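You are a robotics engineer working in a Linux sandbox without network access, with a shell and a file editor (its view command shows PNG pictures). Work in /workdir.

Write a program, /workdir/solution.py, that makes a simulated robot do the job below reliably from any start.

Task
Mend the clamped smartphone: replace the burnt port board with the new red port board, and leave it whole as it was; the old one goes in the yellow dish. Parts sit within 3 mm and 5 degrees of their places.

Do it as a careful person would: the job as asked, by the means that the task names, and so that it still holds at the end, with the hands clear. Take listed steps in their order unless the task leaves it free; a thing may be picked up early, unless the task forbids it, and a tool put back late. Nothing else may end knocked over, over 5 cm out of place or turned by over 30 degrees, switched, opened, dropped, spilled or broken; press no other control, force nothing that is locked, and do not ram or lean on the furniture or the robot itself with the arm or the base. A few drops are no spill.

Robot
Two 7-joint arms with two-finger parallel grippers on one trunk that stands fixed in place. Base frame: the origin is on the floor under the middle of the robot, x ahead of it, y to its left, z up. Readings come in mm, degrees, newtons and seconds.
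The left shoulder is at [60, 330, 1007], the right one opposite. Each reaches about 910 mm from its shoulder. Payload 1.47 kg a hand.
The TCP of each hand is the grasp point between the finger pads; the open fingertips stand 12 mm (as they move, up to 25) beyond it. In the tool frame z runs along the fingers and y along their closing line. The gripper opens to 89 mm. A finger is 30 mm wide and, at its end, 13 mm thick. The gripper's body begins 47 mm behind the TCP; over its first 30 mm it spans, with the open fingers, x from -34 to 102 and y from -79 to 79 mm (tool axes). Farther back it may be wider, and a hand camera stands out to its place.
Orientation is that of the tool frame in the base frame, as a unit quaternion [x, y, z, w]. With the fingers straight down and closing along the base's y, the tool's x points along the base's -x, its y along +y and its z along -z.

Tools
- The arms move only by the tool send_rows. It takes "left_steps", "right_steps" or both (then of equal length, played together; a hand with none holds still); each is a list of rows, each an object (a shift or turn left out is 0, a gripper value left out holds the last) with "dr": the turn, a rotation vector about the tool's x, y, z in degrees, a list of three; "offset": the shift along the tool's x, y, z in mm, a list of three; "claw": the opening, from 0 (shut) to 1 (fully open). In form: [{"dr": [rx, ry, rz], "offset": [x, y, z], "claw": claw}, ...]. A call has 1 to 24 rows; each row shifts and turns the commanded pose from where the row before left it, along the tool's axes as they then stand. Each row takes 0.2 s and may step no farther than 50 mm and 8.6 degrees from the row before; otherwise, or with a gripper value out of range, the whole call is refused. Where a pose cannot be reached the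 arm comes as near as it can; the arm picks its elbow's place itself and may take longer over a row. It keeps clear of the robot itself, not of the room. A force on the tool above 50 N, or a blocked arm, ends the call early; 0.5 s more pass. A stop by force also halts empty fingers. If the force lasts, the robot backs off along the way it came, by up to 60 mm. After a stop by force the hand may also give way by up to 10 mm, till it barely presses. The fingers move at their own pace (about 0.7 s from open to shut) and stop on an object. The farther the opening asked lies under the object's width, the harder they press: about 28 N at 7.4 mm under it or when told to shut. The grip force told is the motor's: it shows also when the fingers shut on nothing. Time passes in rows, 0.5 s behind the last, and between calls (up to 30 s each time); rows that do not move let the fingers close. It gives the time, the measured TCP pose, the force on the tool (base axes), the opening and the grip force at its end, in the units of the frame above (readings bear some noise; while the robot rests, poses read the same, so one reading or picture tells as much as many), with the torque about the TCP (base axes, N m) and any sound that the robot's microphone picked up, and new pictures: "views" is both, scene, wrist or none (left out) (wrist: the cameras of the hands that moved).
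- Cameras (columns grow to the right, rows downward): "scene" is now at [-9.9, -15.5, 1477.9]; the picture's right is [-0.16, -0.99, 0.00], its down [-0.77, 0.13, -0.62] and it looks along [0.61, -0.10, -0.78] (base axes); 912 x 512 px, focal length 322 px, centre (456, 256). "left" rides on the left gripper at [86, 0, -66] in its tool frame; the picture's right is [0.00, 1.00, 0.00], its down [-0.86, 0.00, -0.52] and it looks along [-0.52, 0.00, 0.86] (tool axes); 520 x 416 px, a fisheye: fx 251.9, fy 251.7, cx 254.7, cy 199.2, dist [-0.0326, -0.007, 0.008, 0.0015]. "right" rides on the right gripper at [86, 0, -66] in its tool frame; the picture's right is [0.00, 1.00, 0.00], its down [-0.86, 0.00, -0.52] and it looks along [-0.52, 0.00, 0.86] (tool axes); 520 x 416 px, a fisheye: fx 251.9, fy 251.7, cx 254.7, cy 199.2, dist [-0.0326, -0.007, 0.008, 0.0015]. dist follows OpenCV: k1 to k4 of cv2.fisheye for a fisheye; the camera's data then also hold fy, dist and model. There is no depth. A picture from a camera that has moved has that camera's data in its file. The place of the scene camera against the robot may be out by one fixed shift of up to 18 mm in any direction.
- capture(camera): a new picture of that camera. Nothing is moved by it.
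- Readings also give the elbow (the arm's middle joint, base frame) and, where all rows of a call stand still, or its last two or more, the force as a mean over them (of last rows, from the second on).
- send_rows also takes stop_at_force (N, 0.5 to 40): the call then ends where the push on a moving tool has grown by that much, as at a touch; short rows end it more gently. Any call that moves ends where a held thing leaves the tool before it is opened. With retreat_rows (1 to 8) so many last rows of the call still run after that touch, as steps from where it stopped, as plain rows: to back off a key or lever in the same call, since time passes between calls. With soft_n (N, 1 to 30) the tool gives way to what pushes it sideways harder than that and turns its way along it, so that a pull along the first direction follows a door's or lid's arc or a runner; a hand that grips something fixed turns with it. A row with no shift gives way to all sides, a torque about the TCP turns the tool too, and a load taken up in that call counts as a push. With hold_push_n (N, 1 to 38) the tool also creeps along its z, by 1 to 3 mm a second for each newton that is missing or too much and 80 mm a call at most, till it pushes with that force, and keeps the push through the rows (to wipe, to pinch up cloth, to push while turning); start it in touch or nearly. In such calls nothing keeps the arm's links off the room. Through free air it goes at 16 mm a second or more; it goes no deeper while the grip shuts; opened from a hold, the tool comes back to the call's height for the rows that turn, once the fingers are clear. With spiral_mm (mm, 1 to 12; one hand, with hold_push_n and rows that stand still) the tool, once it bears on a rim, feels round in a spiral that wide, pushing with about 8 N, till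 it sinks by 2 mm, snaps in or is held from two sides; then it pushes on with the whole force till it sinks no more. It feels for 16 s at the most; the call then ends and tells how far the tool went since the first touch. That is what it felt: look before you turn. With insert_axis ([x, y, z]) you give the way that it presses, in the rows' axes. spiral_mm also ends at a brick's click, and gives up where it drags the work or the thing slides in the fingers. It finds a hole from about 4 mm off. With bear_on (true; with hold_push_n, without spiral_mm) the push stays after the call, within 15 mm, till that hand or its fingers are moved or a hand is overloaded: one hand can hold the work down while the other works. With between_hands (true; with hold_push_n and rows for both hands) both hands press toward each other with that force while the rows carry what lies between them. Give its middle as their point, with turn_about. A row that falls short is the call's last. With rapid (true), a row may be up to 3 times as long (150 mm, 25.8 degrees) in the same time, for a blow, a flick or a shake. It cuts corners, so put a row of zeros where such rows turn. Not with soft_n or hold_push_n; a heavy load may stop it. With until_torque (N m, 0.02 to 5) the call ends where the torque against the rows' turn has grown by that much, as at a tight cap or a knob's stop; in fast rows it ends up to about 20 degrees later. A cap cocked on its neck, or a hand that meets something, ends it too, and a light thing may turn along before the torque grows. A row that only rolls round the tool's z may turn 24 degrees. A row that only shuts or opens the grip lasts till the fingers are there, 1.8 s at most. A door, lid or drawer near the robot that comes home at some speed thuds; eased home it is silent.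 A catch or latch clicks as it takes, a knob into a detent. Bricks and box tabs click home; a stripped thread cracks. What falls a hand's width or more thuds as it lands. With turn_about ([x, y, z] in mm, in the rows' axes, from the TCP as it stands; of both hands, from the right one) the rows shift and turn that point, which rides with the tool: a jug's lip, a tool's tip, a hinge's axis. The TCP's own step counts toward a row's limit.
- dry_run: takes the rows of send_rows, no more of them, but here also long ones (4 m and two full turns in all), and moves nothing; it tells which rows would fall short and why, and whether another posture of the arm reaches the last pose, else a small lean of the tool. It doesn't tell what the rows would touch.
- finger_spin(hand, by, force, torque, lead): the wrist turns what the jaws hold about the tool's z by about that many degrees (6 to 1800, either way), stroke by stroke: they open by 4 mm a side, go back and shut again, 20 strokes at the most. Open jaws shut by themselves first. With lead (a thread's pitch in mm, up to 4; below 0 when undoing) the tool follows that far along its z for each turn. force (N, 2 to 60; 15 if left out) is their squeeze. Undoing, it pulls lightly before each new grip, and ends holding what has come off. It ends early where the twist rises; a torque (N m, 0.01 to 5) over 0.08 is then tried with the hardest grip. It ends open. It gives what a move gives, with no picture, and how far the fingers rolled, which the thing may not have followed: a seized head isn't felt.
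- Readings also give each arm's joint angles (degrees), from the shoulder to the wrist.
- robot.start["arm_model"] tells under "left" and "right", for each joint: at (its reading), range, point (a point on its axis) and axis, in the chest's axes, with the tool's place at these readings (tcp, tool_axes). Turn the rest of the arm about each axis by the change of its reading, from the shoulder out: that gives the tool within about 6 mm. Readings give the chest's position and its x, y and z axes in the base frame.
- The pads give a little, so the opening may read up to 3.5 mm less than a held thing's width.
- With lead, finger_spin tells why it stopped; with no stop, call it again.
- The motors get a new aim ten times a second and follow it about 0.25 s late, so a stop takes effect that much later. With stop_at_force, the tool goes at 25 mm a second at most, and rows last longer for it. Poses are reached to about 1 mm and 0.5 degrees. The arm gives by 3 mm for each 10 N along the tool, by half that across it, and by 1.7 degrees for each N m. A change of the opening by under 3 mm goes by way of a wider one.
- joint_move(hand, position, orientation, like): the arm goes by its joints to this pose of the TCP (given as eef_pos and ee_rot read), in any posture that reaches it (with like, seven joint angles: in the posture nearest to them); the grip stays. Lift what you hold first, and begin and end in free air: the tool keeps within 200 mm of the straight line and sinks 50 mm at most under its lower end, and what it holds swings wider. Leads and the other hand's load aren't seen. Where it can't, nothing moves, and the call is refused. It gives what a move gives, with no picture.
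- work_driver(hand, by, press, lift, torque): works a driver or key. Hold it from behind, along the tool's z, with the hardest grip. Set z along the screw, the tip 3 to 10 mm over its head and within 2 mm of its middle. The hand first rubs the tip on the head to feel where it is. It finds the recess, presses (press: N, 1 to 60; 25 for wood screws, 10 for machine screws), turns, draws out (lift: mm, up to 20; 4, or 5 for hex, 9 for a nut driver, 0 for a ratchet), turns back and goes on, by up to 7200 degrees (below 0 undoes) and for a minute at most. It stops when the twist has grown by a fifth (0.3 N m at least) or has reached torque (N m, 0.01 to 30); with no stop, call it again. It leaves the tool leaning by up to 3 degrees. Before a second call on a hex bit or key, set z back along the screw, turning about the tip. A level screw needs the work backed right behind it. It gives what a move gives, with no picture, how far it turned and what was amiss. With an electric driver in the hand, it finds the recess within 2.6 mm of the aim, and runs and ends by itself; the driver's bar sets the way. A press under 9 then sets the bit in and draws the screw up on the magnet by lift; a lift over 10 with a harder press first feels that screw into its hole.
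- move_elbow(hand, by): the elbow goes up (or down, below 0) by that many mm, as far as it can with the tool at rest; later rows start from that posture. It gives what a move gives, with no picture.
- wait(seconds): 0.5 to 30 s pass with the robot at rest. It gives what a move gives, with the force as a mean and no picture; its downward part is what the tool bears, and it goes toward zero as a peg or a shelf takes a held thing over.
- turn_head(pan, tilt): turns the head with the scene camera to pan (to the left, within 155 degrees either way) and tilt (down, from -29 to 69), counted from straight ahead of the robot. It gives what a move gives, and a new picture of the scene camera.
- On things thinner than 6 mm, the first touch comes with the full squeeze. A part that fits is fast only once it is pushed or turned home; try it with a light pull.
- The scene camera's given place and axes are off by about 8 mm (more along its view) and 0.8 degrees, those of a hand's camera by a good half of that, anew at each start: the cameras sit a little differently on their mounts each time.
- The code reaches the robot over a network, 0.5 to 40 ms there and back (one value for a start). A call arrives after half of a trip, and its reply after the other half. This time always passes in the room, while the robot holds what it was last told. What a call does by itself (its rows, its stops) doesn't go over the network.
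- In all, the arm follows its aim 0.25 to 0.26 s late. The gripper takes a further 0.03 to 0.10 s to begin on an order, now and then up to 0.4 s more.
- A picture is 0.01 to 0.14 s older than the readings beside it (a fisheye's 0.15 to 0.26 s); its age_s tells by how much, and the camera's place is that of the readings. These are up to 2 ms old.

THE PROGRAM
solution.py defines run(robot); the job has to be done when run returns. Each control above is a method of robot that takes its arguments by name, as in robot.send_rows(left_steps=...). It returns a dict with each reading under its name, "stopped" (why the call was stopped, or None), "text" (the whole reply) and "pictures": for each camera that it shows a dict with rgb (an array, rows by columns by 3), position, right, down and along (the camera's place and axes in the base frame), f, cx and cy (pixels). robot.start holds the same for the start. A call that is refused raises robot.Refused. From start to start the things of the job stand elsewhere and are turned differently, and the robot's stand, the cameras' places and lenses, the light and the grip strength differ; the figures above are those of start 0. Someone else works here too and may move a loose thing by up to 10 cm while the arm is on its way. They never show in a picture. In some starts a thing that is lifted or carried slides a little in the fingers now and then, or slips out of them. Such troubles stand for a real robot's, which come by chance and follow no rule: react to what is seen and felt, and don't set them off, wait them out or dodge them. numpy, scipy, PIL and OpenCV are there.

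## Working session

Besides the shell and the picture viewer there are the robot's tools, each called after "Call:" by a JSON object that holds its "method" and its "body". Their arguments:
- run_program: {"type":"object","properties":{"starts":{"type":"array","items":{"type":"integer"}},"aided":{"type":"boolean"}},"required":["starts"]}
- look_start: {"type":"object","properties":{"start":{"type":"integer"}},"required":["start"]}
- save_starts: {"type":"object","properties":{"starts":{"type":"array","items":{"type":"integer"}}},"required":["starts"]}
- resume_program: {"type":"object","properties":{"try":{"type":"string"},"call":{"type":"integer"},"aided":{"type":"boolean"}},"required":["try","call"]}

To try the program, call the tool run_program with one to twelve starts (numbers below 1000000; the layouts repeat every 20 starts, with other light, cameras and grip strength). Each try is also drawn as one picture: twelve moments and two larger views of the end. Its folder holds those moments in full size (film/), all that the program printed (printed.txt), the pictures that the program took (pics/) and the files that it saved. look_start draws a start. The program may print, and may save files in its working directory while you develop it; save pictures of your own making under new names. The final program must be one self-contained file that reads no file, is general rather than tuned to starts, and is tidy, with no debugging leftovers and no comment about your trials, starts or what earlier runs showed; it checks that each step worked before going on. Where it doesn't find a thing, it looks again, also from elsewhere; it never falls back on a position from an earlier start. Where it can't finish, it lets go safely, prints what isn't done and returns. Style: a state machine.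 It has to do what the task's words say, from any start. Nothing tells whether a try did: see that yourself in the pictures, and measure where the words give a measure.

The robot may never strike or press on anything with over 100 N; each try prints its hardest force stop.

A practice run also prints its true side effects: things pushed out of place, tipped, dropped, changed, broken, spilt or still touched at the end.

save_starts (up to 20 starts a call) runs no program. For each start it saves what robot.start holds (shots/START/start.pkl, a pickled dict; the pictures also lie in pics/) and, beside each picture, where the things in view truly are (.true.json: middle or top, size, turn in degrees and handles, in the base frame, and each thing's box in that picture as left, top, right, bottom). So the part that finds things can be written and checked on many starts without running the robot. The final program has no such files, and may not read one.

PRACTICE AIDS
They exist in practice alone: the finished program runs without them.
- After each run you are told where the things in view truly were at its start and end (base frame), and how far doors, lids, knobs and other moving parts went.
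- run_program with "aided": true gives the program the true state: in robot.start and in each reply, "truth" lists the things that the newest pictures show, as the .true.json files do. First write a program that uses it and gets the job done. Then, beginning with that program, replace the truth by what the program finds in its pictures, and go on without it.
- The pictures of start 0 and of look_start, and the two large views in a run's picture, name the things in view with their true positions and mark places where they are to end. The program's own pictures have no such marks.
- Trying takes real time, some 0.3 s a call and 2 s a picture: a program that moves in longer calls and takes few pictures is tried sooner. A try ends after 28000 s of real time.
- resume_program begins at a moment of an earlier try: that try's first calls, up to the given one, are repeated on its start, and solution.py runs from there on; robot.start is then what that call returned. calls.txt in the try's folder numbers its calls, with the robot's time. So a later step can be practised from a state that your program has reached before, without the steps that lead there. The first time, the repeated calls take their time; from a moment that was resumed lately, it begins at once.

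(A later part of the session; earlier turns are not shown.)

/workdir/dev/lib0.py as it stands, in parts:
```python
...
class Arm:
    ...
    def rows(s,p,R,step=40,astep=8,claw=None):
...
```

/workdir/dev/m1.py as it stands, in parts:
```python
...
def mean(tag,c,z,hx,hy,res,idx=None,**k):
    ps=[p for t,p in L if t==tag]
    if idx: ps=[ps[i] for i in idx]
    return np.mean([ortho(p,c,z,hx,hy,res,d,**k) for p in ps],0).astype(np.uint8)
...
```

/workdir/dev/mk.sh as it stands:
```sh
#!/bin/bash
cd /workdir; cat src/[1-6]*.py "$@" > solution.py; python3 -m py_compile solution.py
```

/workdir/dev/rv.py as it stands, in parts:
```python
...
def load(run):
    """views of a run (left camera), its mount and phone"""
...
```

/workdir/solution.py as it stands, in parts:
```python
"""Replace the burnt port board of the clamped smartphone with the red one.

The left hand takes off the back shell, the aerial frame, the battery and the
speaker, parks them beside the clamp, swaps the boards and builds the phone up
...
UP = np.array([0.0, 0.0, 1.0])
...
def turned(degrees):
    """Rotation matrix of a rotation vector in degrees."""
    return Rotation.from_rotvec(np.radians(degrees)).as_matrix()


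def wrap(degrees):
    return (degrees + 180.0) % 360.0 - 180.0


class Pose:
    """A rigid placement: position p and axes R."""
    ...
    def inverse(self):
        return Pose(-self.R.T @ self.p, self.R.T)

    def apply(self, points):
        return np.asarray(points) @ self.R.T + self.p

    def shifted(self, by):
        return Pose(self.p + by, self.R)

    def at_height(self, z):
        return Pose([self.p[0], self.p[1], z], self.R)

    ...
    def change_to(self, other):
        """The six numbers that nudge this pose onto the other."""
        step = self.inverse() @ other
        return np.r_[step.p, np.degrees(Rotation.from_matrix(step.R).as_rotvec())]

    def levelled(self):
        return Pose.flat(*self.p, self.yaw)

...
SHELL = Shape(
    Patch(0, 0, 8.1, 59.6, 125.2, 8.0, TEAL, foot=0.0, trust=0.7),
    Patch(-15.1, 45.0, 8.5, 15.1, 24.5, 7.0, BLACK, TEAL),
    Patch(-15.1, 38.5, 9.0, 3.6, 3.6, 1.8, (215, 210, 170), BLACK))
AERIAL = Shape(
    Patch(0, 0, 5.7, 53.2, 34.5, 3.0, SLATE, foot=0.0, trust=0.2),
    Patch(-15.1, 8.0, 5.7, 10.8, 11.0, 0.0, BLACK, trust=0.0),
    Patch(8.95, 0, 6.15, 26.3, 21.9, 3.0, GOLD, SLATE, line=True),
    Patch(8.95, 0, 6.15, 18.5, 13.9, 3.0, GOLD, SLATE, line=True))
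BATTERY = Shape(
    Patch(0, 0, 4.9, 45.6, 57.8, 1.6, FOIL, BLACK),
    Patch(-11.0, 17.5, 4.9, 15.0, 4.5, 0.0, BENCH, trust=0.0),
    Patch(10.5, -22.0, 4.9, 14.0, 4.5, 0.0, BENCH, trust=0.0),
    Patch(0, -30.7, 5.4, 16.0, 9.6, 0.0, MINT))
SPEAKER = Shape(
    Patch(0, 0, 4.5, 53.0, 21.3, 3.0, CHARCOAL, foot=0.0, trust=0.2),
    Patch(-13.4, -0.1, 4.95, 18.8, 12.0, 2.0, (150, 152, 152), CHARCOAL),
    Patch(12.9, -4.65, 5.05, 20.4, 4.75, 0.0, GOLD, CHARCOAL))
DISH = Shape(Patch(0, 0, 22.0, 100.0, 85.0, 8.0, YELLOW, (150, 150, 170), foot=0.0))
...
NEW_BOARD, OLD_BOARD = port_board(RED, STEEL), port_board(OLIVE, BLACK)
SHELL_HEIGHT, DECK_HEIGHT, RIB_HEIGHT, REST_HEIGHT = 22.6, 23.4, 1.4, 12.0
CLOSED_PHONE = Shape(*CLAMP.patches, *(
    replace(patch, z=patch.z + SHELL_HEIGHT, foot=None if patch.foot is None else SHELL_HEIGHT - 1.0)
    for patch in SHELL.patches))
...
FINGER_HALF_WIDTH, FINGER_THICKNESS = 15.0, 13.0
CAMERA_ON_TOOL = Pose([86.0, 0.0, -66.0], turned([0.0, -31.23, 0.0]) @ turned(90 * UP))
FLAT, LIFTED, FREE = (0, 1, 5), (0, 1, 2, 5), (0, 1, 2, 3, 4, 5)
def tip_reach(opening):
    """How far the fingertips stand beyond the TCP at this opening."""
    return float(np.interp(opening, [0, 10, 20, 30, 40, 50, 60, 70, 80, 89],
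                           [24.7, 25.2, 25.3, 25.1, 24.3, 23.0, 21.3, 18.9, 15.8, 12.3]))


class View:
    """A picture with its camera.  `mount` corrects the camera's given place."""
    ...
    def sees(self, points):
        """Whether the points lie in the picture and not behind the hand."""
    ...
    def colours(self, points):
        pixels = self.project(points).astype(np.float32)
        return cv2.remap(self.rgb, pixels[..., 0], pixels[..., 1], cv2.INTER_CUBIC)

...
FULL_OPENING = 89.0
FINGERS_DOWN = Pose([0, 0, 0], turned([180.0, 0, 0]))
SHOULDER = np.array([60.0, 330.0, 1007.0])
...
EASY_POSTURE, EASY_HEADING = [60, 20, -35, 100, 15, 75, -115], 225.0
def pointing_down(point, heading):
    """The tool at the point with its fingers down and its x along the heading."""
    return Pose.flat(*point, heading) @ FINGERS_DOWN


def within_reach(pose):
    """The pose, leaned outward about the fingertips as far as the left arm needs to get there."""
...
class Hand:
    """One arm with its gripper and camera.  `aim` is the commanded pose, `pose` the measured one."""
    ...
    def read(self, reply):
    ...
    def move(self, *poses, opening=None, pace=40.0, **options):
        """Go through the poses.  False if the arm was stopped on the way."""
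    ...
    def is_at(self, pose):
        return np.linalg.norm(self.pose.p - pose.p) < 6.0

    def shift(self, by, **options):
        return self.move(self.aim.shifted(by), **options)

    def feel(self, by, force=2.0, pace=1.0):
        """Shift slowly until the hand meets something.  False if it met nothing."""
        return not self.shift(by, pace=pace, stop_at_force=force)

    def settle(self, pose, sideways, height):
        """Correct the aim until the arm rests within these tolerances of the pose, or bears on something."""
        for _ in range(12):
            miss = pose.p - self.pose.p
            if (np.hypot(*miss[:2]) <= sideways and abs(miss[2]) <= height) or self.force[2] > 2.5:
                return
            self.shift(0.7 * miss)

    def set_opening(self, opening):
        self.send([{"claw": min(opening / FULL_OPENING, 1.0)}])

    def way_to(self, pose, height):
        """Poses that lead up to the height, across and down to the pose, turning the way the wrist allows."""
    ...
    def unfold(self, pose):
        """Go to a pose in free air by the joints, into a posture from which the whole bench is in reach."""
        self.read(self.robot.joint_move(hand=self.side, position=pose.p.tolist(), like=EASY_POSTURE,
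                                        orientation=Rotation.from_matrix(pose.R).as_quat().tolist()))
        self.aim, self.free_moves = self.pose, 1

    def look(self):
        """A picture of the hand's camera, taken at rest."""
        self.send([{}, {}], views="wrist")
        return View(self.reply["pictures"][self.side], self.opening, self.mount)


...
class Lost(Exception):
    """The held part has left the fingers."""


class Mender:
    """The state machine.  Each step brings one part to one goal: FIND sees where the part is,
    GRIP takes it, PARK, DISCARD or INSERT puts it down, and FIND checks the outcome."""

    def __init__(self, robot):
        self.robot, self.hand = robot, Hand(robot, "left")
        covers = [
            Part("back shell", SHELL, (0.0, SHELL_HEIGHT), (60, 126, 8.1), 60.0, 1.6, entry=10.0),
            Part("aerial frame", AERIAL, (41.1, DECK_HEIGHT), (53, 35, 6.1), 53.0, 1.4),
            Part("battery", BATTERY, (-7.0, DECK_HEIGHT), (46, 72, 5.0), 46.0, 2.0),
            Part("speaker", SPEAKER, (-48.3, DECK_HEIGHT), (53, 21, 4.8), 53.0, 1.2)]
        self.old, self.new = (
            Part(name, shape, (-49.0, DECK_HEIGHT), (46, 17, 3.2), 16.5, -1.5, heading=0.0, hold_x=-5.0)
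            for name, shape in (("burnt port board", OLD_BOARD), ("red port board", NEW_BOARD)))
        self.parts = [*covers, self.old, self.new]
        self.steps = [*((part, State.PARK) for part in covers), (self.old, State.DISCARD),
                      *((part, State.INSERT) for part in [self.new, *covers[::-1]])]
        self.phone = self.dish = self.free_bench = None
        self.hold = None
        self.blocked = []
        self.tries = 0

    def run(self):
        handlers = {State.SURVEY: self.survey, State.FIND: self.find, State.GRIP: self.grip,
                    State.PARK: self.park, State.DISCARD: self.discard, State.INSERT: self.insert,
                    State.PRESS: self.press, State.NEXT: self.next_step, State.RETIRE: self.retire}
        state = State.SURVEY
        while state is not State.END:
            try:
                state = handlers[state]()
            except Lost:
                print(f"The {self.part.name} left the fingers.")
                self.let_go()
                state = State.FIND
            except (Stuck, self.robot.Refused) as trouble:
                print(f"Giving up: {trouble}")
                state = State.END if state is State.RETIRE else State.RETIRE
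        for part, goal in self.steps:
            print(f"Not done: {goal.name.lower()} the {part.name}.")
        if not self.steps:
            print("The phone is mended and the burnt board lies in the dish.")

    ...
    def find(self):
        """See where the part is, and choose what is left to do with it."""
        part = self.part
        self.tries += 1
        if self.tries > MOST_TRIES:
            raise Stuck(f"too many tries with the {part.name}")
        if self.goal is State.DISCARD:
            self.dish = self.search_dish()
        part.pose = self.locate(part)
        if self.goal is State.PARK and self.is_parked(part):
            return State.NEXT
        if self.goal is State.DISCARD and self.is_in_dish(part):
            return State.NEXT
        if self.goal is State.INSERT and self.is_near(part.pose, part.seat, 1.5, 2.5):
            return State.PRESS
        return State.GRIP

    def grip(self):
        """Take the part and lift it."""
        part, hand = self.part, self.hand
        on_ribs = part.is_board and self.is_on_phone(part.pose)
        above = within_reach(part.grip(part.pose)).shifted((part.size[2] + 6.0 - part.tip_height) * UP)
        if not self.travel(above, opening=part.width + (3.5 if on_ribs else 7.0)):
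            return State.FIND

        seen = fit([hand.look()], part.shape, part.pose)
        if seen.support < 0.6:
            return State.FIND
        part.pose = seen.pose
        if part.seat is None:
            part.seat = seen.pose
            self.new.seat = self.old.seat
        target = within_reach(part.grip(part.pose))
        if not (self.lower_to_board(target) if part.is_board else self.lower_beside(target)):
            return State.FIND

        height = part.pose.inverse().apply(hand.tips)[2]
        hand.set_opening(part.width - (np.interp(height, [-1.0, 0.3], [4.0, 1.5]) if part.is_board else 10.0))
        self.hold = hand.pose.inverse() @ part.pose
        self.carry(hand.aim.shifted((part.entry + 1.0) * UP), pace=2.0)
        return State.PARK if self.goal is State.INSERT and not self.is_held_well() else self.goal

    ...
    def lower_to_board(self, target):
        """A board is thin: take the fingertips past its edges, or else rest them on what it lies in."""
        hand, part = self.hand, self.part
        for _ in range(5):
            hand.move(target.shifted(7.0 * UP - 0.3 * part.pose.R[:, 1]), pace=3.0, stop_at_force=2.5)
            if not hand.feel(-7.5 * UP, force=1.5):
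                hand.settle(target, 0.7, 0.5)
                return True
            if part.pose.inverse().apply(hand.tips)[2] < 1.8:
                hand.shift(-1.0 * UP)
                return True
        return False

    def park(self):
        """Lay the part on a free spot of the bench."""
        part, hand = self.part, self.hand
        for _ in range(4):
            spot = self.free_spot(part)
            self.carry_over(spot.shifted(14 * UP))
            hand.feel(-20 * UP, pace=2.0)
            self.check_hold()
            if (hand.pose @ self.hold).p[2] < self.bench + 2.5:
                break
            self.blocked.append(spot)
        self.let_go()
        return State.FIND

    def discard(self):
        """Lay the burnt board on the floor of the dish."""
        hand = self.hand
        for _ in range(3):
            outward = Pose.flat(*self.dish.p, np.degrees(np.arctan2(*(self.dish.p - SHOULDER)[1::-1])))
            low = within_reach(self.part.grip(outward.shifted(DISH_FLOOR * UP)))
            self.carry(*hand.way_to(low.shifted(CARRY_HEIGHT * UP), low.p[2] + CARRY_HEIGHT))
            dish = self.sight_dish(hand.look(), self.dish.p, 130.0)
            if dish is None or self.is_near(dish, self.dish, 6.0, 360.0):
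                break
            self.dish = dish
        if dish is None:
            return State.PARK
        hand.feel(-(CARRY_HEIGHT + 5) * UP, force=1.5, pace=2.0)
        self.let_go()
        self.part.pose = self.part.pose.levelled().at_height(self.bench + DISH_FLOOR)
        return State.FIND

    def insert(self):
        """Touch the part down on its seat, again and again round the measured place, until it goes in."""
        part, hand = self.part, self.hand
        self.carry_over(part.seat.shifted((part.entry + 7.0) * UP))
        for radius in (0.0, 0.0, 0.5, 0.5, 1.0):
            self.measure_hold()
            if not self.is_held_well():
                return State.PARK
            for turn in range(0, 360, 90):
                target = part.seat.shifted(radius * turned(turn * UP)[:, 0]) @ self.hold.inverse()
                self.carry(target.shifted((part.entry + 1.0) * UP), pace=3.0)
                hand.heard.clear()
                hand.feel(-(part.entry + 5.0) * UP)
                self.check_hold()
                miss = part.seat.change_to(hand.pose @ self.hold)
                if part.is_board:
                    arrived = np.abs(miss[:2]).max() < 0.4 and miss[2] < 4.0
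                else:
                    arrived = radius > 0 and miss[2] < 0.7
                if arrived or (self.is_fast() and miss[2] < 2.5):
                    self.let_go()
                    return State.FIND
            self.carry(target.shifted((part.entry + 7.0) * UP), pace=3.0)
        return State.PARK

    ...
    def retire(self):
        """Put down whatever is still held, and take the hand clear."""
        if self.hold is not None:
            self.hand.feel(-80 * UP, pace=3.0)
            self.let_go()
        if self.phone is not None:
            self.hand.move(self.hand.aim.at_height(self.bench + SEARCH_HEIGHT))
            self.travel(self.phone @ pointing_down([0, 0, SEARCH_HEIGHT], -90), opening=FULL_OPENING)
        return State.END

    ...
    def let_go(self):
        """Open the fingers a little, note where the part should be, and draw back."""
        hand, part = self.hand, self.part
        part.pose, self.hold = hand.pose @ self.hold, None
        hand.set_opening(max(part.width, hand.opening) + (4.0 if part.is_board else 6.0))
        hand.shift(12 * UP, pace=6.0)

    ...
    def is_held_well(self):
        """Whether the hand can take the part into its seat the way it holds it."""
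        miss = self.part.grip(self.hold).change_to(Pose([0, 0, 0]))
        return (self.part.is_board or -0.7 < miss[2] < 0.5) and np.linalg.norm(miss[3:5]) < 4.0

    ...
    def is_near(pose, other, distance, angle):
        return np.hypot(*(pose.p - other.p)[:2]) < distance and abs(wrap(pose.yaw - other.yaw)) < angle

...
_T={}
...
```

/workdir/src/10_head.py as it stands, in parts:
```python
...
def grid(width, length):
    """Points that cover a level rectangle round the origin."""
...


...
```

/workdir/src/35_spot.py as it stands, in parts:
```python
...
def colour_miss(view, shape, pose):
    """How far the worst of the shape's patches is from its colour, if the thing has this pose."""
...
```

```bash
cd /workdir; cat > src/52_bench.py <<'E'
# ---------------------------------------------------------------- what stands where

PHONE_TOP = SHELL_HEIGHT + 8.1
CLAMP_SIZE, PHONE_SIZE, DISH_SIZE = (96, 172, 8.5), (61, 150, DECK_HEIGHT), (100, 85, 22)
PLATE_SIZE, POST_SIZE = (70, 50, 3.5), (38, 10, 12.0)
DISH_FLOOR = 4.0


class Stuck(Exception):
    """The job cannot go on."""


@dataclass(eq=False)
class Part:
    """A part of the phone and the way to hold it.

    `home` is its place along and over the clamp.  The hand holds it `width` wide at `hold_x`, with
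    the tool's x turned by `heading` and the fingertips `tip_height` over its foot, or up to `leeway`
    lower.  It is free of its seat once it is `entry` above it.
    """
    name: str
    shape: Shape
    home: tuple
    size: tuple
    width: float
    tip_height: float
    leeway: float = 0.5
    heading: float = -90.0
    hold_x: float = 0.0
    entry: float = 5.0
    pose: Pose = None
    seat: Pose = None

    @property
    def is_board(self):
        return self.shape in (OLD_BOARD, NEW_BOARD)

    def grip(self, pose):
        """The tool's pose that holds the part lying at this pose."""
        return pose @ pointing_down([self.hold_x, 0, self.tip_height + tip_reach(self.width)], self.heading)

    def finger_prints(self):
        """Points under the open fingers as they come down beside the part, in its own frame."""
        finger = grid(2 * FINGER_HALF_WIDTH, FINGER_THICKNESS)
        aside = np.array([0, (self.width + 7.0 + FINGER_THICKNESS) / 2, 0])
        return Pose.flat(self.hold_x, 0, 1.5, self.heading).apply(np.r_[finger - aside, finger + aside])


def outside(pose, size, points):
    """How far the points lie outside a level rectangle of that size, negative inside."""
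    excess = np.abs(pose.levelled().inverse().apply(points)[..., :2]) - np.divide(size[:2], 2)
    return np.linalg.norm(np.maximum(excess, 0), axis=-1) + np.minimum(excess.max(axis=-1), 0)


class Bench:
    """The things on the bench, as far as they have been seen."""

    def __init__(self, parts):
        self.parts = parts
        self.phone = self.dish = self.rest = None
        self.points = self.bare = None

    @property
    def height(self):
        return self.phone.p[2]

    def is_on_phone(self, pose):
        return pose.p[2] > self.height + DECK_HEIGHT - 3.0 and outside(self.phone, PHONE_SIZE, pose.p) < 0

    def is_in_dish(self, pose):
        return pose.p[2] < self.height + 16.0 and outside(self.dish, DISH_SIZE, pose.p) < -6.0

    def clearance(self, part, points):
        """How far each point is from the nearest other thing that stands higher than it."""
        things = [(self.phone, CLAMP_SIZE), (self.phone, PHONE_SIZE), (self.dish, DISH_SIZE),
                  (self.rest, PLATE_SIZE), (self.rest, POST_SIZE),
                  *((other.pose, other.size) for other in self.parts if other is not part)]
        return np.min([np.where(points[..., 2] < pose.p[2] + size[2], outside(pose, size, points), np.inf)
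                       for pose, size in things if pose is not None], axis=0)

    def can_grip(self, part):
        """Whether the part lies level enough and leaves room for the fingers."""
        if self.is_on_phone(part.pose):
            return part.pose.tilt < 12.0
        return part.pose.tilt < 6.0 and self.clearance(part, part.pose.apply(part.finger_prints())).min() > 0.5

    def way_out(self, part):
        """The short, straight way along which the part best slides to where it can be gripped."""
        lying = part.pose.levelled().at_height(self.height)
        body, fingers = lying.apply(grid(*part.size[:2])), lying.apply(part.finger_prints())
        best, best_cost = None, np.inf
        for angle in range(0, 360, 15):
            ways = np.arange(0.0, 140.0, 4.0)[:, None, None] * turned((self.phone.yaw + angle) * UP)[:, 0]
            depth = np.maximum(-self.clearance(part, body + ways), 0).mean(axis=1)
            free = self.clearance(part, np.r_[body, fingers] + ways).min(axis=1) > 6.0
            along = (lying.p + ways[:, 0] - self.phone.p) @ self.phone.R[:, 1]
            free &= np.abs(along) <= max(abs(along[0]), CLAMP_SIZE[1] / 2) + 1.0
            free[:4] = False
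            count = free.argmax()
            cost = count + depth[:count].sum() + 50 * np.maximum(np.diff(depth[:count + 1]), 0).sum()
            if free.any() and cost < best_cost:
                best, best_cost = ways[count, 0], cost
        if best is None:
            raise Stuck(f"there is no room to take hold of the {part.name}")
        return best

    def touch_point(self, part):
        """The place nearest to the middle of the part's top where the shut fingertips have room."""
        top = part.pose.apply([0, 0, part.size[2] - 0.5])
        places = top + grid(48.0, 48.0) @ self.phone.R.T / 1.5
        tips = grid(2 * FINGER_THICKNESS, 2 * FINGER_HALF_WIDTH) @ self.phone.R.T
        cramp = np.maximum(1.5 - self.clearance(part, places[:, None] + tips).min(axis=1), 0)
        return places[(np.linalg.norm(places - top, axis=1) + 10 * cramp).argmin()]

    def free_spot(self, part, blocked):
        """The nearest place beside the clamp with room for the part and the fingers."""
        free = self.bare & (self.clearance(part, self.points) > 3.0)
        for spot in blocked:
            free &= outside(spot, (50, 50), self.points) > 0
        room = np.add(part.size[:2], 16.0) + 44.0 * np.abs(turned(part.heading * UP)[:2, 1])
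        grain = np.linalg.norm(self.points[0, 1] - self.points[0, 0])
        kernel = np.ones(tuple((room[::-1] / grain).astype(int) | 1), np.uint8)
        places = self.points[cv2.erode(free.astype(np.uint8), kernel, borderValue=0) > 0]
        if not len(places):
            raise Stuck(f"there is no room to lay down the {part.name}")
        wish = self.phone.apply([-212.0, 30.0, 0] if part.size[1] > 100 else [-110.0, part.home[0] * 1.5, 0])
        return Pose(places[np.linalg.norm(places - wish, axis=1).argmin()], self.phone.R)

    def way_round_rest(self, start, end):
        """A place beside the spare board's rest, by which nothing is carried over it."""
        sides = [self.rest.p + side * 65.0 * self.phone.R[:, 1] for side in (-1, 1)]
        sides = [side for side in sides if (side - self.phone.p) @ self.phone.R[:, 1] > -CLAMP_SIZE[1] / 2] or sides
        return min(sides, key=lambda side: np.linalg.norm(side - start) + np.linalg.norm(side - end))


E
cat > src/55_scout.py <<'E'
# ---------------------------------------------------------------- looking for things

BENCH_GUESS = 780.0
CARRY_HEIGHT, LOOK_HEIGHT, SEARCH_HEIGHT = PHONE_TOP + 6.0, PHONE_TOP + 20.0, 210.0
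COLOUR_TOLERANCE = 0.36


class Scout:
    """Takes the empty hand about the bench and finds things with its camera."""

    def __init__(self, hand, bench):
        self.hand, self.bench = hand, bench

    @property
    def station(self):
        return self.bench.phone @ pointing_down([0, 0, SEARCH_HEIGHT], -90)

    def travel(self, pose, opening=None):
        """Go over everything on the bench and down to the pose.  False if the hand did not get there."""
        hand = self.hand
        height = self.bench.height + CARRY_HEIGHT + tip_reach(0)
        over = pose.at_height(max(pose.p[2], height))
        if hand.aim.p[2] < height - 1.0:
            hand.move(hand.aim.at_height(height), pace=25.0)
        hand.move(*hand.way_to(over, height), opening=opening, pace=30.0)
        if hand.is_twisted or not hand.is_at(over):
            hand.move(*hand.way_to(self.station, self.station.p[2]))
            hand.unfold(self.station)
            hand.move(*hand.way_to(over, height), opening=opening, pace=30.0)
        if opening is not None and abs(hand.opening - opening) > 2.0:
            hand.set_opening(opening)
        if hand.is_at(over) and pose.p[2] < height:
            hand.move(pose, pace=5.0, stop_at_force=4.0)
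        return hand.is_at(pose)

    def look_down(self, point, height, heading, slant=(0.0, 0.0)):
        """A picture taken from that high over the point; slant turns the line of sight about it."""
        axes = Pose.flat(*point, heading) @ Pose([0, 0, 0], turned([*slant, 0.0]))
        camera = axes @ Pose([0, 0, height], FINGERS_DOWN.R @ turned(90 * UP))
        self.travel(within_reach(camera @ CAMERA_ON_TOOL.inverse()), opening=FULL_OPENING)
        return self.hand.look()

    def look_beside(self, pose, heading, back, height=LOOK_HEIGHT):
        """A picture with the open fingers pointing down, back mm behind the place and that high over the bench."""
        point = [*pose.p[:2], self.bench.height + height + tip_reach(FULL_OPENING)]
        tool = pointing_down(point, pose.yaw + heading) @ Pose([-back, 0, 0])
        self.travel(within_reach(tool), opening=FULL_OPENING)
        return self.hand.look()

    def search_phone(self):
        """Find the phone roughly: likely places in the scene pictures, checked with the hand's camera."""
        hand, bench = self.hand, self.bench
        pictures = hand.robot.start["pictures"]
        for pan in (0, -30, 30, None):
            scene = View(pictures["scene"])
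            for _, guess in spot(scene, CLOSED_PHONE, np.array([560.0, 50.0, BENCH_GUESS]), 330.0, 5.0, count=3):
                bench.phone = guess
                over = within_reach(pointing_down(guess.p + (SEARCH_HEIGHT + 30) * UP, EASY_HEADING))
                hand.move(*hand.way_to(over, over.p[2]))
                hand.unfold(over)
                view = self.look_down(guess.p, 320.0, EASY_HEADING)
                poses = [pose for _, pose in spot(view, CLOSED_PHONE, guess.p, 90.0, 4.0, count=2)]
                poses += [pose @ Pose.flat(0, 0, 0, 180) for pose in poses]
                best = max((fit([view], CLOSED_PHONE, pose, LIFTED, (10, 7, 4, 3, 2)) for pose in poses),
                           key=lambda seen: seen.support)
                if best.support > 0.6:
                    bench.phone = best.pose
                    return
            if pan is not None:
                hand.move(hand.aim.at_height(1100.0), pointing_down([350.0, 380.0, 1100.0], EASY_HEADING))
                pictures = hand.robot.turn_head(pan=pan, tilt=52)["pictures"]
        bench.phone = None
        raise Stuck("the phone was not found")

    def measure_phone(self):
        """Picture the closed phone from several sides, feel its height and calibrate the camera on it."""
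        hand, rough = self.hand, self.bench.phone
        top = rough.p + PHONE_TOP * UP
        views = [self.look_down(top, 175.0, rough.yaw - 90, slant) for slant in ((0, 0), (22, 0), (-22, 0))]
        views += [self.look_beside(rough, *stand, LOOK_HEIGHT + 15) for stand in ((0, 70), (-90, 70), (-90, 15))]
        poses = []
        for view in views:
            pose = spot(view, CLOSED_PHONE, rough.p, 25.0, 3.0, np.arange(-6, 7, 3) + rough.yaw, count=1)[0][1]
            pose = fit([view], CLOSED_PHONE, pose, LIFTED, (8, 5, 3, 2)).pose
            poses.append(fit([view], CLOSED_PHONE, pose, FREE, (3, 2, 1)).pose)

        self.travel(rough @ pointing_down([0, -15, PHONE_TOP + 15 + tip_reach(0)], -90), opening=0.0)
        if not hand.feel(-35 * UP, pace=1.5):
            raise Stuck("the phone is not where it was seen")
        hand.mount, self.bench.phone, support = calibrate(views, poses, hand.tips[2] - PHONE_TOP)
        if support < 0.6:
            raise Stuck("the pictures of the phone do not agree")

    def map_bench(self):
        """See where the bench is bare on the phone's left."""
        bench = self.bench
        view = self.look_down(bench.phone.apply([-160.0, 70.0, 0]), 280.0, bench.phone.yaw - 90)
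        across, along = np.meshgrid(np.arange(-330.0, -48.0, 2.0), np.arange(-120.0, 170.0, 2.0))
        bench.points = bench.phone.apply(np.stack([across, along, 0 * across], -1))
        picture = np.log(cv2.GaussianBlur(view.colours(bench.points), (0, 0), 1.2) + 10)
        picture -= np.median(picture, axis=(0, 1))
        tint, edge = np.ptp(picture, axis=-1), np.hypot(*np.gradient(picture.mean(-1)))
        bench.bare = view.sees(bench.points) & (tint < 0.2) & (edge < 0.06)

    def overviews(self, near):
        """Pictures from above, first of the place near, then all round the phone."""
        phone = self.bench.phone
        places = phone.apply([[x, y, 0] for x in (-170.0, 0.0, 130.0, 230.0) for y in (-30.0, 120.0)])
        for place in [near, *sorted(places, key=lambda place: np.linalg.norm(place - near))]:
            place = np.array([*place[:2], self.bench.height])
            yield place, self.look_down(place, SEARCH_HEIGHT, phone.yaw - 45)

    def sight_dish(self, view, near, half):
        """The dish's pose if the picture shows it within half of the place near, else None."""
        centre = np.array([*near[:2], self.bench.height])
        for _, pose in spot(view, DISH, centre, half, 3.0, range(0, 180, 10), count=3):
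            seen = fit([view], DISH, pose, FLAT, (6, 4, 2))
            if seen.support > 0.45 and seen.in_view > 0.4 and colour_miss(view, DISH, seen.pose) < COLOUR_TOLERANCE:
                return seen.pose
        return None

    def search_dish(self):
        bench = self.bench
        for place, view in self.overviews(bench.phone.apply([200.0, 0, 0]) if bench.dish is None else bench.dish.p):
            dish = self.sight_dish(view, place, 150.0)
            if dish is not None:
                return dish
        raise Stuck("the yellow dish was not found")

    def candidates(self, view, part, place, half):
        """Poses, the likeliest first, at which one picture may show the part, at any height it can lie at."""
        grain = 2.5 if part.shape.radius > 50 else 1.5
        fits = []
        for height in self.bench.height + np.array([0.0, 0.5, 1.0]) * DECK_HEIGHT:
            for _, pose in spot(view, part.shape, np.array([*place[:2], height]), half, grain):
                seen = fit([view], part.shape, pose, LIFTED, (4, 3, 2, 1))
                if seen.support < 0.8:
                    seen = fit([view], part.shape, seen.pose, FREE, (3, 2, 1))
                if seen.support > 0.5 and seen.in_view > 0.5:
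                    fits.append(seen)
        poses = []
        for seen in sorted(fits, key=lambda seen: -seen.support):
            is_new = not any(seen.pose.is_near(pose, 8.0, 20.0) for pose in poses)
            if is_new and colour_miss(view, part.shape, seen.pose) < COLOUR_TOLERANCE:
                poses.append(seen.pose)
        return poses[:3]

    def inspect(self, part, guess):
        """The part's pose from two close pictures, or None if it does not lie near the guess."""
        views = [self.look_beside(guess, part.heading, 75.0)]
        seen = fit(views, part.shape, guess, LIFTED, (4, 3, 2, 1))
        pose = seen.pose
        if seen.support < 0.75 or colour_miss(views[0], part.shape, pose) > COLOUR_TOLERANCE:
            poses = self.candidates(views[0], part, guess.p, 45.0)
            if not poses:
                return None
            pose = poses[0]
        views.append(self.look_beside(pose, part.heading, 0.0))
        seen = fit(views, part.shape, fit(views, part.shape, pose, LIFTED).pose, FREE, (2, 1.2, 0.8))
        if seen.support < 0.65:
            return None
        if np.ptp(seen.pose.apply(grid(*part.size[:2]))[:, 2]) > 3.0:
            return seen.pose
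        levels = self.bench.height + np.array([0.0, DISH_FLOOR, CLAMP_SIZE[2], POST_SIZE[2], part.home[1]])
        level = levels[np.abs(levels + 0.5 - seen.pose.p[2] - 1.0).argmin()]
        rests_on_it = -2.5 < seen.pose.p[2] - level < (0.8 if level == levels[-1] else 1.5)
        flat = seen.pose.levelled().at_height(level if rests_on_it else seen.pose.p[2])
        return fit(views, part.shape, flat, FLAT, (1.2, 0.8)).pose

    def locate(self, part):
        """The part's pose: where it was last seen, or else wherever a search finds it."""
        pose = None if part.pose is None else self.inspect(part, part.pose.levelled())
        if pose is not None:
            return pose
        for place, view in self.overviews(self.bench.phone.apply([110.0, 0, 0]) if part.pose is None else part.pose.p):
            for guess in self.candidates(view, part, place, 130.0):
                pose = self.inspect(part, guess)
                if pose is not None:
                    return pose
        raise Stuck(f"the {part.name} was not found")


E
sed -i 's/np.abs(levels + 0.5 - seen.pose.p\[2\] - 1.0)/np.abs(levels - 0.5 - seen.pose.p[2])/' src/55_scout.py
cat > src/60_job.py <<'E'
# ---------------------------------------------------------------- the job

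RIGHT_HAND_ASIDE = np.array([300.0, -380.0, 1100.0])
MOST_TRIES = 18


class State(Enum):
    SURVEY = auto()
    FIND = auto()
    DRAG = auto()
    GRIP = auto()
    PARK = auto()
    DISCARD = auto()
    INSERT = auto()
    PRESS = auto()
    NEXT = auto()
    RETIRE = auto()
    END = auto()


class Lost(Exception):
    """The held part has left the fingers."""


class Mender:
    """The state machine.  Each step brings one part to one goal: FIND sees where the part is,
    DRAG makes room round it if need be, GRIP takes it, PARK, DISCARD or INSERT puts it down,
    and FIND checks the outcome.  PRESS makes an inserted part fast."""

    def __init__(self, robot):
        self.covers = [
            Part("back shell", SHELL, (0.0, SHELL_HEIGHT), (60, 126, 8.1), 60.0, 1.6, leeway=1.5, entry=10.0),
            Part("aerial frame", AERIAL, (41.1, DECK_HEIGHT), (53, 35, 6.1), 53.0, 1.4),
            Part("battery", BATTERY, (-7.0, DECK_HEIGHT), (46, 72, 5.0), 46.0, 2.0),
            Part("speaker", SPEAKER, (-48.3, DECK_HEIGHT), (53, 21, 4.8), 53.0, 1.2)]
        self.old, self.new = (
            Part(name, shape, (-49.0, DECK_HEIGHT), (46, 17, 3.2), 16.5, -1.5, heading=0.0, hold_x=-5.0)
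            for name, shape in (("burnt port board", OLD_BOARD), ("red port board", NEW_BOARD)))
        self.steps = [*((part, State.PARK) for part in self.covers), (self.old, State.DISCARD),
                      *((part, State.INSERT) for part in [self.new, *self.covers[::-1]])]
        self.robot, self.hand = robot, Hand(robot, "left")
        self.bench = Bench([*self.covers, self.old, self.new])
        self.scout = Scout(self.hand, self.bench)
        self.hold = None
        self.tries = self.grips = 0
        self.may_reopen = True

    def run(self):
        handlers = {State.SURVEY: self.survey, State.FIND: self.find, State.DRAG: self.drag,
                    State.GRIP: self.grip, State.PARK: self.park, State.DISCARD: self.discard,
                    State.INSERT: self.insert, State.PRESS: self.press, State.NEXT: self.next_step,
                    State.RETIRE: self.retire}
        state = State.SURVEY
        while state is not State.END:
            try:
                state = handlers[state]()
            except Lost:
                state = self.recover()
            except (Stuck, self.robot.Refused) as trouble:
                print(f"Giving up: {trouble}")
                state = State.END if state is State.RETIRE else State.RETIRE
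        for part, goal in self.steps:
            print(f"Not done: {goal.name.lower()} the {part.name}.")
        if not self.steps:
            print("The phone is mended and the burnt board lies in the dish.")

    @property
    def part(self):
        return self.steps[0][0]

    @property
    def goal(self):
        return self.steps[0][1]

    # ------------------------------------------------------------ states

    def survey(self):
        """Find and measure the phone, the free bench beside it and the spare board."""
        right = Hand(self.robot, "right")
        right.move(Pose(RIGHT_HAND_ASIDE, right.aim.R))
        self.scout.search_phone()
        self.scout.measure_phone()
        self.scout.map_bench()
        for part in (*self.covers, self.old):
            part.pose = self.bench.phone @ Pose([0, *part.home])
        self.new.pose = self.scout.locate(self.new)
        self.bench.rest = self.new.pose.levelled().at_height(self.bench.height)
        return State.FIND

    def find(self):
        """See where the part is, and choose what is left to do with it."""
        part, bench = self.part, self.bench
        self.tries += 1
        if self.tries > MOST_TRIES:
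            raise Stuck(f"too many tries with the {part.name}")
        if self.goal is State.DISCARD:
            bench.dish = self.scout.search_dish()
        part.pose = self.scout.locate(part)
        if self.goal is State.PARK and part.pose.p[2] < bench.height + 2.0 and bench.can_grip(part):
            return State.NEXT
        if self.goal is State.DISCARD and bench.is_in_dish(part.pose):
            return State.NEXT
        if self.goal in (State.INSERT, State.PRESS) and part.pose.is_near(part.seat, 1.5, 2.5):
            return State.PRESS
        is_seated = part.pose.is_near(bench.phone @ Pose([0, *part.home]), 5.0, 8.0)
        return State.GRIP if is_seated or (bench.can_grip(part) and self.grips < 3) else State.DRAG

    def drag(self):
        """Slide the part under the shut fingertips to where it lies flat and free."""
        part, hand, bench = self.part, self.hand, self.bench
        way, touch = bench.way_out(part), bench.touch_point(part)
        highest = part.pose.apply(grid(*part.size[:2]))[:, 2].max() + part.size[2]
        above = pointing_down([*touch[:2], highest + 5.0 + tip_reach(0)], bench.phone.yaw - 90)
        if self.scout.travel(within_reach(above), opening=0.0) and hand.feel(-50 * UP, pace=1.5):
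            hand.drag(way)
            hand.shift(12 * UP, pace=6.0)
            part.pose = part.pose.levelled().shifted(way).at_height(bench.height)
        self.grips = 0
        return State.FIND

    def grip(self):
        """Take the part and lift it."""
        part, hand = self.part, self.hand
        self.grips += 1
        on_ribs = part.is_board and self.bench.is_on_phone(part.pose)
        above = within_reach(part.grip(part.pose)).shifted((part.size[2] + 6.0 - part.tip_height) * UP)
        if not self.scout.travel(above, opening=part.width + (3.5 if on_ribs else 7.0)):
            return State.FIND

        seen = fit([hand.look()], part.shape, part.pose)
        if seen.support < 0.6:
            return State.FIND
        part.pose = seen.pose
        if part.seat is None:
            part.seat = seen.pose
            self.new.seat = self.old.seat
        target = within_reach(part.grip(part.pose))
        if not (self.lower_to_board(target) if part.is_board else self.lower_beside(target)):
            return State.FIND

        height = part.pose.inverse().apply(hand.tips)[2]
        hand.set_opening(part.width - (np.interp(height, [-1.0, 0.3], [4.0, 1.5]) if part.is_board else 10.0))
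        self.hold = hand.pose.inverse() @ part.pose
        self.carry(hand.aim.shifted((part.entry + 1.0) * UP), pace=2.0)
        self.grips = 0
        if self.goal in (State.INSERT, State.PRESS):
            return State.INSERT if self.is_held_well() else State.PARK
        return self.goal

    def park(self):
        """Lay the part on a free spot of the bench."""
        blocked = []
        while len(blocked) < 3:
            spot = self.bench.free_spot(self.part, blocked)
            self.carry_over(spot.shifted(16 * UP))
            self.hand.feel(-22 * UP, pace=2.0)
            self.check_hold()
            if (self.hand.pose @ self.hold).p[2] < self.bench.height + 4.0:
                break
            blocked.append(spot)
        self.let_go()
        return State.FIND

    def discard(self):
        """Lay the burnt board on the floor of the dish."""
        part, hand, bench = self.part, self.hand, self.bench
        beside = bench.way_round_rest(part.pose.p, bench.dish.p)
        if (beside - part.pose.p) @ (bench.dish.p - beside) > 0:
            self.carry_over(Pose(beside + CARRY_HEIGHT * UP, part.pose.levelled().R))
        for _ in range(3):
            outward = np.degrees(np.arctan2(*(bench.dish.p - SHOULDER)[1::-1]))
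            if not self.carry_over(Pose.flat(*bench.dish.p, outward).shifted(CARRY_HEIGHT * UP), CARRY_HEIGHT):
                break
            view = hand.look()
            dish = self.scout.sight_dish(view, bench.dish.p, 130.0)
            if dish is not None and not dish.is_near(bench.dish, 6.0):
                bench.dish = dish
            elif colour_miss(view, DISH, bench.dish) < COLOUR_TOLERANCE:
                self.check_hold()
                hand.feel(-(CARRY_HEIGHT + 5) * UP, force=1.5, pace=2.0)
                self.let_go()
                part.pose = part.pose.levelled().at_height(bench.height + DISH_FLOOR)
                return State.FIND
        return State.PARK

    def insert(self):
        """Touch the part down on its seat, again and again round the measured place, until it goes in."""
        part, hand = self.part, self.hand
        self.carry_over(part.seat.shifted((part.entry + 7.0) * UP))
        for radius in (0.0, 0.0, 0.5, 0.5, 1.0):
            if not (self.measure_hold() and self.is_held_well()):
                return State.PARK
            for turn in range(0, 360, 90):
                target = part.seat.shifted(radius * turned(turn * UP)[:, 0]) @ self.hold.inverse()
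                self.carry(target.shifted((part.entry + 1.0) * UP), pace=3.0)
                hand.last_sound = None
                hand.feel(-(part.entry + 5.0) * UP)
                self.check_hold()
                miss = part.seat.change_to(hand.pose @ self.hold)
                if part.is_board:
                    arrived = np.abs(miss[:2]).max() < 0.4 and miss[2] < 4.0
                else:
                    arrived = radius > 0 and miss[2] < 0.7
                if arrived or (hand.last_sound == "snap" and miss[2] < 2.5):
                    self.let_go()
                    return State.FIND
            self.carry(target.shifted((part.entry + 7.0) * UP), pace=3.0)
        return State.PARK

    def press(self):
        """Push the part home with the shut fingertips; it has to snap and to lie as deep as it should."""
        part, hand = self.part, self.hand
        for force, along in ((3.0, 0.0), (7.0, 0.0), (7.0, 0.2), (7.0, -0.2), (12.0, 0.0)):
            place = np.multiply(part.size[:2], np.argmax(part.size[:2]) == np.arange(2)) * along
            above = part.seat @ pointing_down([*place, part.size[2] + 5.0 + tip_reach(0)], part.heading)
            self.scout.travel(above, opening=0.0)
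            hand.feel(-12 * UP, force=force)
            proud = hand.tips[2] - part.seat.p[2] - part.size[2]
            hand.shift(6 * UP, pace=3.0)
            if proud < 0.8 and (hand.last_sound == "snap" or (self.goal is State.PRESS and force > 3.0)):
                return State.NEXT
        return State.GRIP

    def next_step(self):
        """Go on; if more catches were heard to open than to shut, open the phone once more and press them."""
        del self.steps[0]
        self.tries, self.hand.last_sound = 0, None
        if not self.steps and self.hand.open_catches > 0 and self.may_reopen:
            shell, *inner = self.covers
            self.steps = [(shell, State.PARK), *((part, State.PRESS) for part in inner[::-1]), (shell, State.INSERT)]
            self.may_reopen = False
        return State.FIND if self.steps else State.RETIRE

    def retire(self):
        """Put down whatever is still held, and take the hand clear."""
        if self.hold is not None:
            self.hand.feel(-80 * UP, pace=3.0)
            self.let_go()
        if self.bench.phone is not None:
            self.hand.move(self.hand.aim.at_height(self.scout.station.p[2]))
            self.scout.travel(self.scout.station, opening=FULL_OPENING)
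        return State.END

    def recover(self):
        """A lost part lies somewhere between where it was taken and where it was missed."""
        part = self.part
        print(f"The {part.name} left the fingers.")
        taken = part.pose
        self.let_go()
        part.pose = Pose((taken.p + part.pose.p) / 2, taken.R).at_height(taken.p[2])
        return State.FIND

    # ------------------------------------------------------------ taking, holding and letting go

    def lower_beside(self, target):
        """Bring the open fingers down on both sides of the part.  False if they landed on something."""
        hand = self.hand
        hand.move(target.shifted(3.0 * UP), pace=1.5, stop_at_force=2.5)
        if not hand.reply["stopped"] and not hand.feel(target.p - hand.aim.p, force=2.5):
            hand.settle(target, 1.0, 0.25)
        return (hand.pose.p - target.p)[2] < 1.0

    def lower_to_board(self, target):
        """A board is thin: take the fingertips past its edges, or else rest them on what it lies in."""
        hand, part = self.hand, self.part
        for _ in range(5):
            hand.move(target.shifted(7.0 * UP - 0.3 * part.pose.R[:, 1]), pace=3.0, stop_at_force=2.5)
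            if not hand.feel(-7.5 * UP, force=1.5):
                hand.settle(target, 0.7, 0.5)
                return True
            if part.pose.inverse().apply(hand.tips)[2] < 1.8:
                hand.shift(-1.0 * UP)
                return True
        return False

    def check_hold(self):
        if self.hand.squeeze < 1.2 or abs(self.hand.opening - self.part.width) > 1.2 + 0.05 * self.part.width:
            raise Lost

    def carry(self, *poses, pace=20.0):
        self.hand.move(*poses, pace=pace)
        self.check_hold()

    def carry_over(self, pose, depth=0.0):
        """Bring the held part to the pose, just over everything on the bench, with the reach to go
        that much deeper.  False if the hand did not get there."""
        tool = within_reach(pose.shifted(-depth * UP) @ self.hold.inverse()).shifted(depth * UP)
        self.carry(*self.hand.way_to(tool, tool.p[2] + self.bench.height + CARRY_HEIGHT - pose.p[2]))
        return self.hand.is_at(tool)

    def let_go(self):
        """Open the fingers a little, note where the part should be, and draw back."""
        hand, part = self.hand, self.part
        part.pose, self.hold = hand.pose @ self.hold, None
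        hand.set_opening(max(part.width, hand.opening) + (4.0 if part.is_board else 6.0))
        hand.shift(12 * UP, pace=6.0)

    def measure_hold(self):
        """See how the part sits in the fingers now.  False if it has sunk or tipped in them."""
        view, shape = self.hand.look(), self.part.shape
        self.check_hold()
        expected = self.hand.pose @ self.hold
        seen = fit([view], shape, expected)
        self.hold = self.hand.pose.inverse() @ seen.pose
        sunk = seen.pose.p[2] - fit([view], shape, seen.pose, LIFTED).pose.p[2]
        return seen.support > 0.6 and (self.part.is_board or sunk < 1.6)

    def is_held_well(self):
        """Whether the hand can take the part into its seat the way it holds it."""
        part = self.part
        miss = part.grip(self.hold).change_to(Pose([0, 0, 0]))
        return (part.is_board or -0.7 < miss[2] < part.leeway) and np.linalg.norm(miss[3:5]) < 4.0


def run(robot):
    Mender(robot).run()
E
cat > dev/trace.py <<'E'


# ---- development tracing (not part of the final file)
import sys as _sys, time as _time
np.set_printoptions(precision=2,suppress=True,linewidth=200)
_M=[None]; _NPIC=[0]; _T={}; _LAST={}
def _fp(p):
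    if p is None: return 'None'
    m=_M[0]
    if m.bench.phone is not None: p=m.bench.phone.inverse()@p
    return f'({p.p[0]:.1f},{p.p[1]:.1f},{p.p[2]:.1f};{p.yaw:.1f}'+(f' t{p.tilt:.1f})' if p.tilt>0.05 else ')')
def _say(*a): print(f'[{_M[0].hand.reply["time_s"]:.0f}]',*a,flush=True)
def _wrap(cls,name,after):
    f=getattr(cls,name)
    def g(self,*a,**k):
        r=f(self,*a,**k); after(self,r,*a,**k); return r
    setattr(cls,name,g)
def _caller(n=2):
    f=_sys._getframe(n)
    while f.f_code.co_name in('g','_wrap') or f.f_code.co_name.startswith('_'): f=f.f_back
    return f.f_code.co_name
_wrap(Mender,'__init__',lambda s,r,*a:_M.__setitem__(0,s))
for _n in ('survey','find','drag','grip','turn_over','park','discard','insert','press'):
    if hasattr(Mender,_n): _wrap(Mender,_n,lambda s,r,n=_n:_say(n.upper(),s.part.name,'->',r.name,_fp(s.part.pose),s.hand.last_sound or '','open',s.hand.open_catches,('q %s'%np.round(s.hand.joints[:2])) if n in('find','survey') else ''))
_fit=fit
_NAMES={id(v):k for k,v in globals().items() if isinstance(v,Shape)}
def fit(views,shape,pose,free=FLAT,reaches=(3.0,2.0,1.2,0.8)):
    r=_fit(views,shape,pose,free,reaches); who=_sys._getframe(1).f_code.co_name
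    if who in('inspect','grip','measure_hold','sight_dish'): _say('   fit',who,_NAMES.get(id(shape),'?'),len(views),len(free),_fp(r.pose),f's{r.support:.2f} v{r.in_view:.2f}','pic',_NPIC[0])
    return r
_cal=calibrate
def calibrate(*a):
    r=_cal(*a); print('calibrate',r[0],r[1].p,round(r[1].yaw,2),round(r[2],2)); return r
_wrap(Scout,'candidates',lambda s,r,*a:_say('   candidates',[_fp(getattr(p,'pose',p)) for p in r],'pic',_NPIC[0]))
_wrap(Bench,'way_out',lambda s,r,*a:_say('   way',r@s.phone.R))
_wrap(Hand,'unfold',lambda s,r,*a:_say('   unfold',s.joints))
def _felt(s,r,by,force=2.0,pace=1.0):
    m=_M[0]; t=m.bench.phone.inverse().apply(s.tips)
    _say('   feel',_caller(),force,r,'tips',t,'part',_fp(s.pose@m.hold) if m.hold is not None else '','w',s.opening)
_wrap(Hand,'feel',_felt)
_wrap(Hand,'drag',lambda s,r,*a:_say('   dragged tips',_M[0].bench.phone.inverse().apply(s.tips),'f',s.force))
def _gripped(s,r,op):
    m=_M[0]
    if _caller()=='grip': _say('   close',op,'w',s.opening,'gf',s.squeeze,'tip',round(s.tips[2]-m.part.pose.p[2],2),'fz',s.force[2])
_wrap(Hand,'set_opening',_gripped)
def _read(s,r,reply):
    if _M[0] is None: return
    m=_M[0]; st=reply['stopped'] or ''
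    if st and 'force on the tool changed' not in st: _say('   STOP',st[:110],'f',s.force,'w',s.opening)
    for l in reply['text'].splitlines():
        if l.startswith('heard'): _say('   ',l)
    if reply.get('pictures'): _NPIC[0]+=1
    for t in reply.get('truth',[]):
        if 'centre' in t and any(k in t['name'] for k in ('shell','aerial','pouch','speaker','port board','dish','rest','felt')):
            o=_T.get(t['name']); n=(np.array(t['centre']),t.get('yaw',0),t.get('tilt',0)); _LAST[t['name']]=t
            if o is None or np.linalg.norm(o[0]-n[0])>2.5 or abs(o[1]-n[1])>2 or abs(o[2]-n[2])>2:
                _T[t['name']]=n
                if o is not None and m.bench.phone is not None and (m.hold is None or m.part.name.split()[0] not in t['name'] or n[2]>3):
                    _say('      TRUE',t['name'],m.bench.phone.inverse().apply(n[0]).round(),round(wrap(n[1]-m.bench.phone.yaw)),n[2])
_wrap(Hand,'read',_read)
_mh=Mender.measure_hold
def _mh2(s):
    old=s.hold; r=_mh(s); _say('   hold change',old.change_to(s.hold),r); return r
Mender.measure_hold=_mh2
E
cat > dev/drop.py <<'E'


# ---- development only: open the fingers in mid carry, to practise recovery
_DROPS=2; _left={}; _rng=[None]
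_send=Hand.send
def _send2(s,rows,**o):
    m=_M[0]
    if m is not None and s is m.hand and m.hold is not None and not o and len(rows)>2:
        if _rng[0] is None: _rng[0]=np.random.default_rng(int(abs(m.hand.mount).sum()*1e6))
        d=np.cumsum([np.hypot(*r.get('offset',[0,0])[:2]) for r in rows]); key=(m.part.name,m.goal)
        if d[-1]>60 and _left.setdefault(key,_DROPS if m.goal is State.INSERT else 1)>0:
            _left[key]-=1
            at=_rng[0].uniform(15,min(d[-1]-10,110)); k=int(np.searchsorted(d,at)); r=rows[k]
            share=(at-(d[k-1] if k else 0))/(d[k]-(d[k-1] if k else 0))
            _send(s,rows[:k]+[{'offset':[v*share for v in r['offset']],'dr':[v*share for v in r['dr']]}])
            _say('   INJECT drop at',_fp(s.pose@m.hold))
            _send(s,[{'offset':[v*0.4 for v in r['offset']],'claw':(s.opening+5)/89}])
            _send(s,[{'claw':(m.part.width-8)/89}])
            s.aim=s.pose; raise Lost
    _send(s,rows,**o)
Hand.send=_send2
_find=Mender.find
def _find2(s):
    try: return _find(s)
    except Stuck as e:
        _say('SKIP',e); s.part.pose=None if s.goal is not State.PARK else s.part.pose
        s.steps[1:]=[st for st in s.steps[1:] if st[0] is not s.part]; s.may_reopen=False
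        return State.NEXT
Mender.find=_find2
E
dev/mk.sh dev/trace.py dev/drop.py; python3 -m pyflakes solution.py 2>/dev/null | head; python3 - <<'E'
exec(open('/workdir/solution.py').read().split('# ---- development')[0])
np.set_printoptions(precision=1,suppress=True)
class R: 
    import pickle
    start=pickle.load(open('/workdir/shots/0/start.pkl','rb'))
m=Mender(R); b=m.bench; b.phone=Pose.flat(495,43,780,-45); b.rest=b.phone@Pose.flat(94,-40,0,22); b.dish=b.phone@Pose([235,-15,0])
import time
for part,p in ((m.covers[2],(-54,-28,5,0)),(m.covers[0],(-45,5,12,3)),(m.old,(66,-41,0,10)),(m.old,(39,-41,8.5,90)),(m.old,(58,20,0,90)),(m.new,(94,-24,3.5,22)),(m.covers[3],(-80,-50,0,0)),(m.covers[3],(-110,-70,0,0)),(m.new,(94,-40,12,22))):
    part.pose=b.phone@Pose.flat(*p); t=time.time()
    print(part.name,p,b.can_grip(part),b.way_out(part)@b.phone.R,b.phone.inverse().apply(b.touch_point(part)),round(time.time()-t,2)); part.pose=None
E
```

```text
battery (-54, -28, 5, 0) False [-40.   0.   0.] [-55.8 -29.8   9.5] 0.17
back shell (-45, 5, 12, 3) False [-60.   0.   0.] [-46.8   3.2  19.6] 0.25
burnt port board (66, -41, 0, 10) False [15.5 58.   0. ] [ 53.6 -57.    2.7] 0.08
burnt port board (39, -41, 8.5, 90) False [40.  69.3  0. ] [ 47.9 -42.8  11.2] 0.08
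burnt port board (58, 20, 0, 90) False [24. -0.  0.] [63.3 21.8  2.7] 0.1
red port board (94, -24, 3.5, 22) False [-11.4  42.5   0. ] [ 88.7 -15.1   6.2] 0.11
speaker (-80, -50, 0, 0) False [-17.3  10.    0. ] [-81.8 -51.8   4.3] 0.13
speaker (-110, -70, 0, 0) True [11.3 11.3  0. ] [-111.8  -71.8    4.3] 0.13
red port board (94, -40, 12, 22) True [-0. 64.  0.] [ 95.8 -41.8  14.7] 0.11
```

```bash
cd /workdir; sed -i 's|places = top + grid(48.0, 48.0) @ self.phone.R.T / 1.5|places = top + grid(90.0, 90.0) / 3 @ self.phone.R.T|' src/52_bench.py; dev/mk.sh dev/trace.py dev/drop.py
```

```text
(no output)
```

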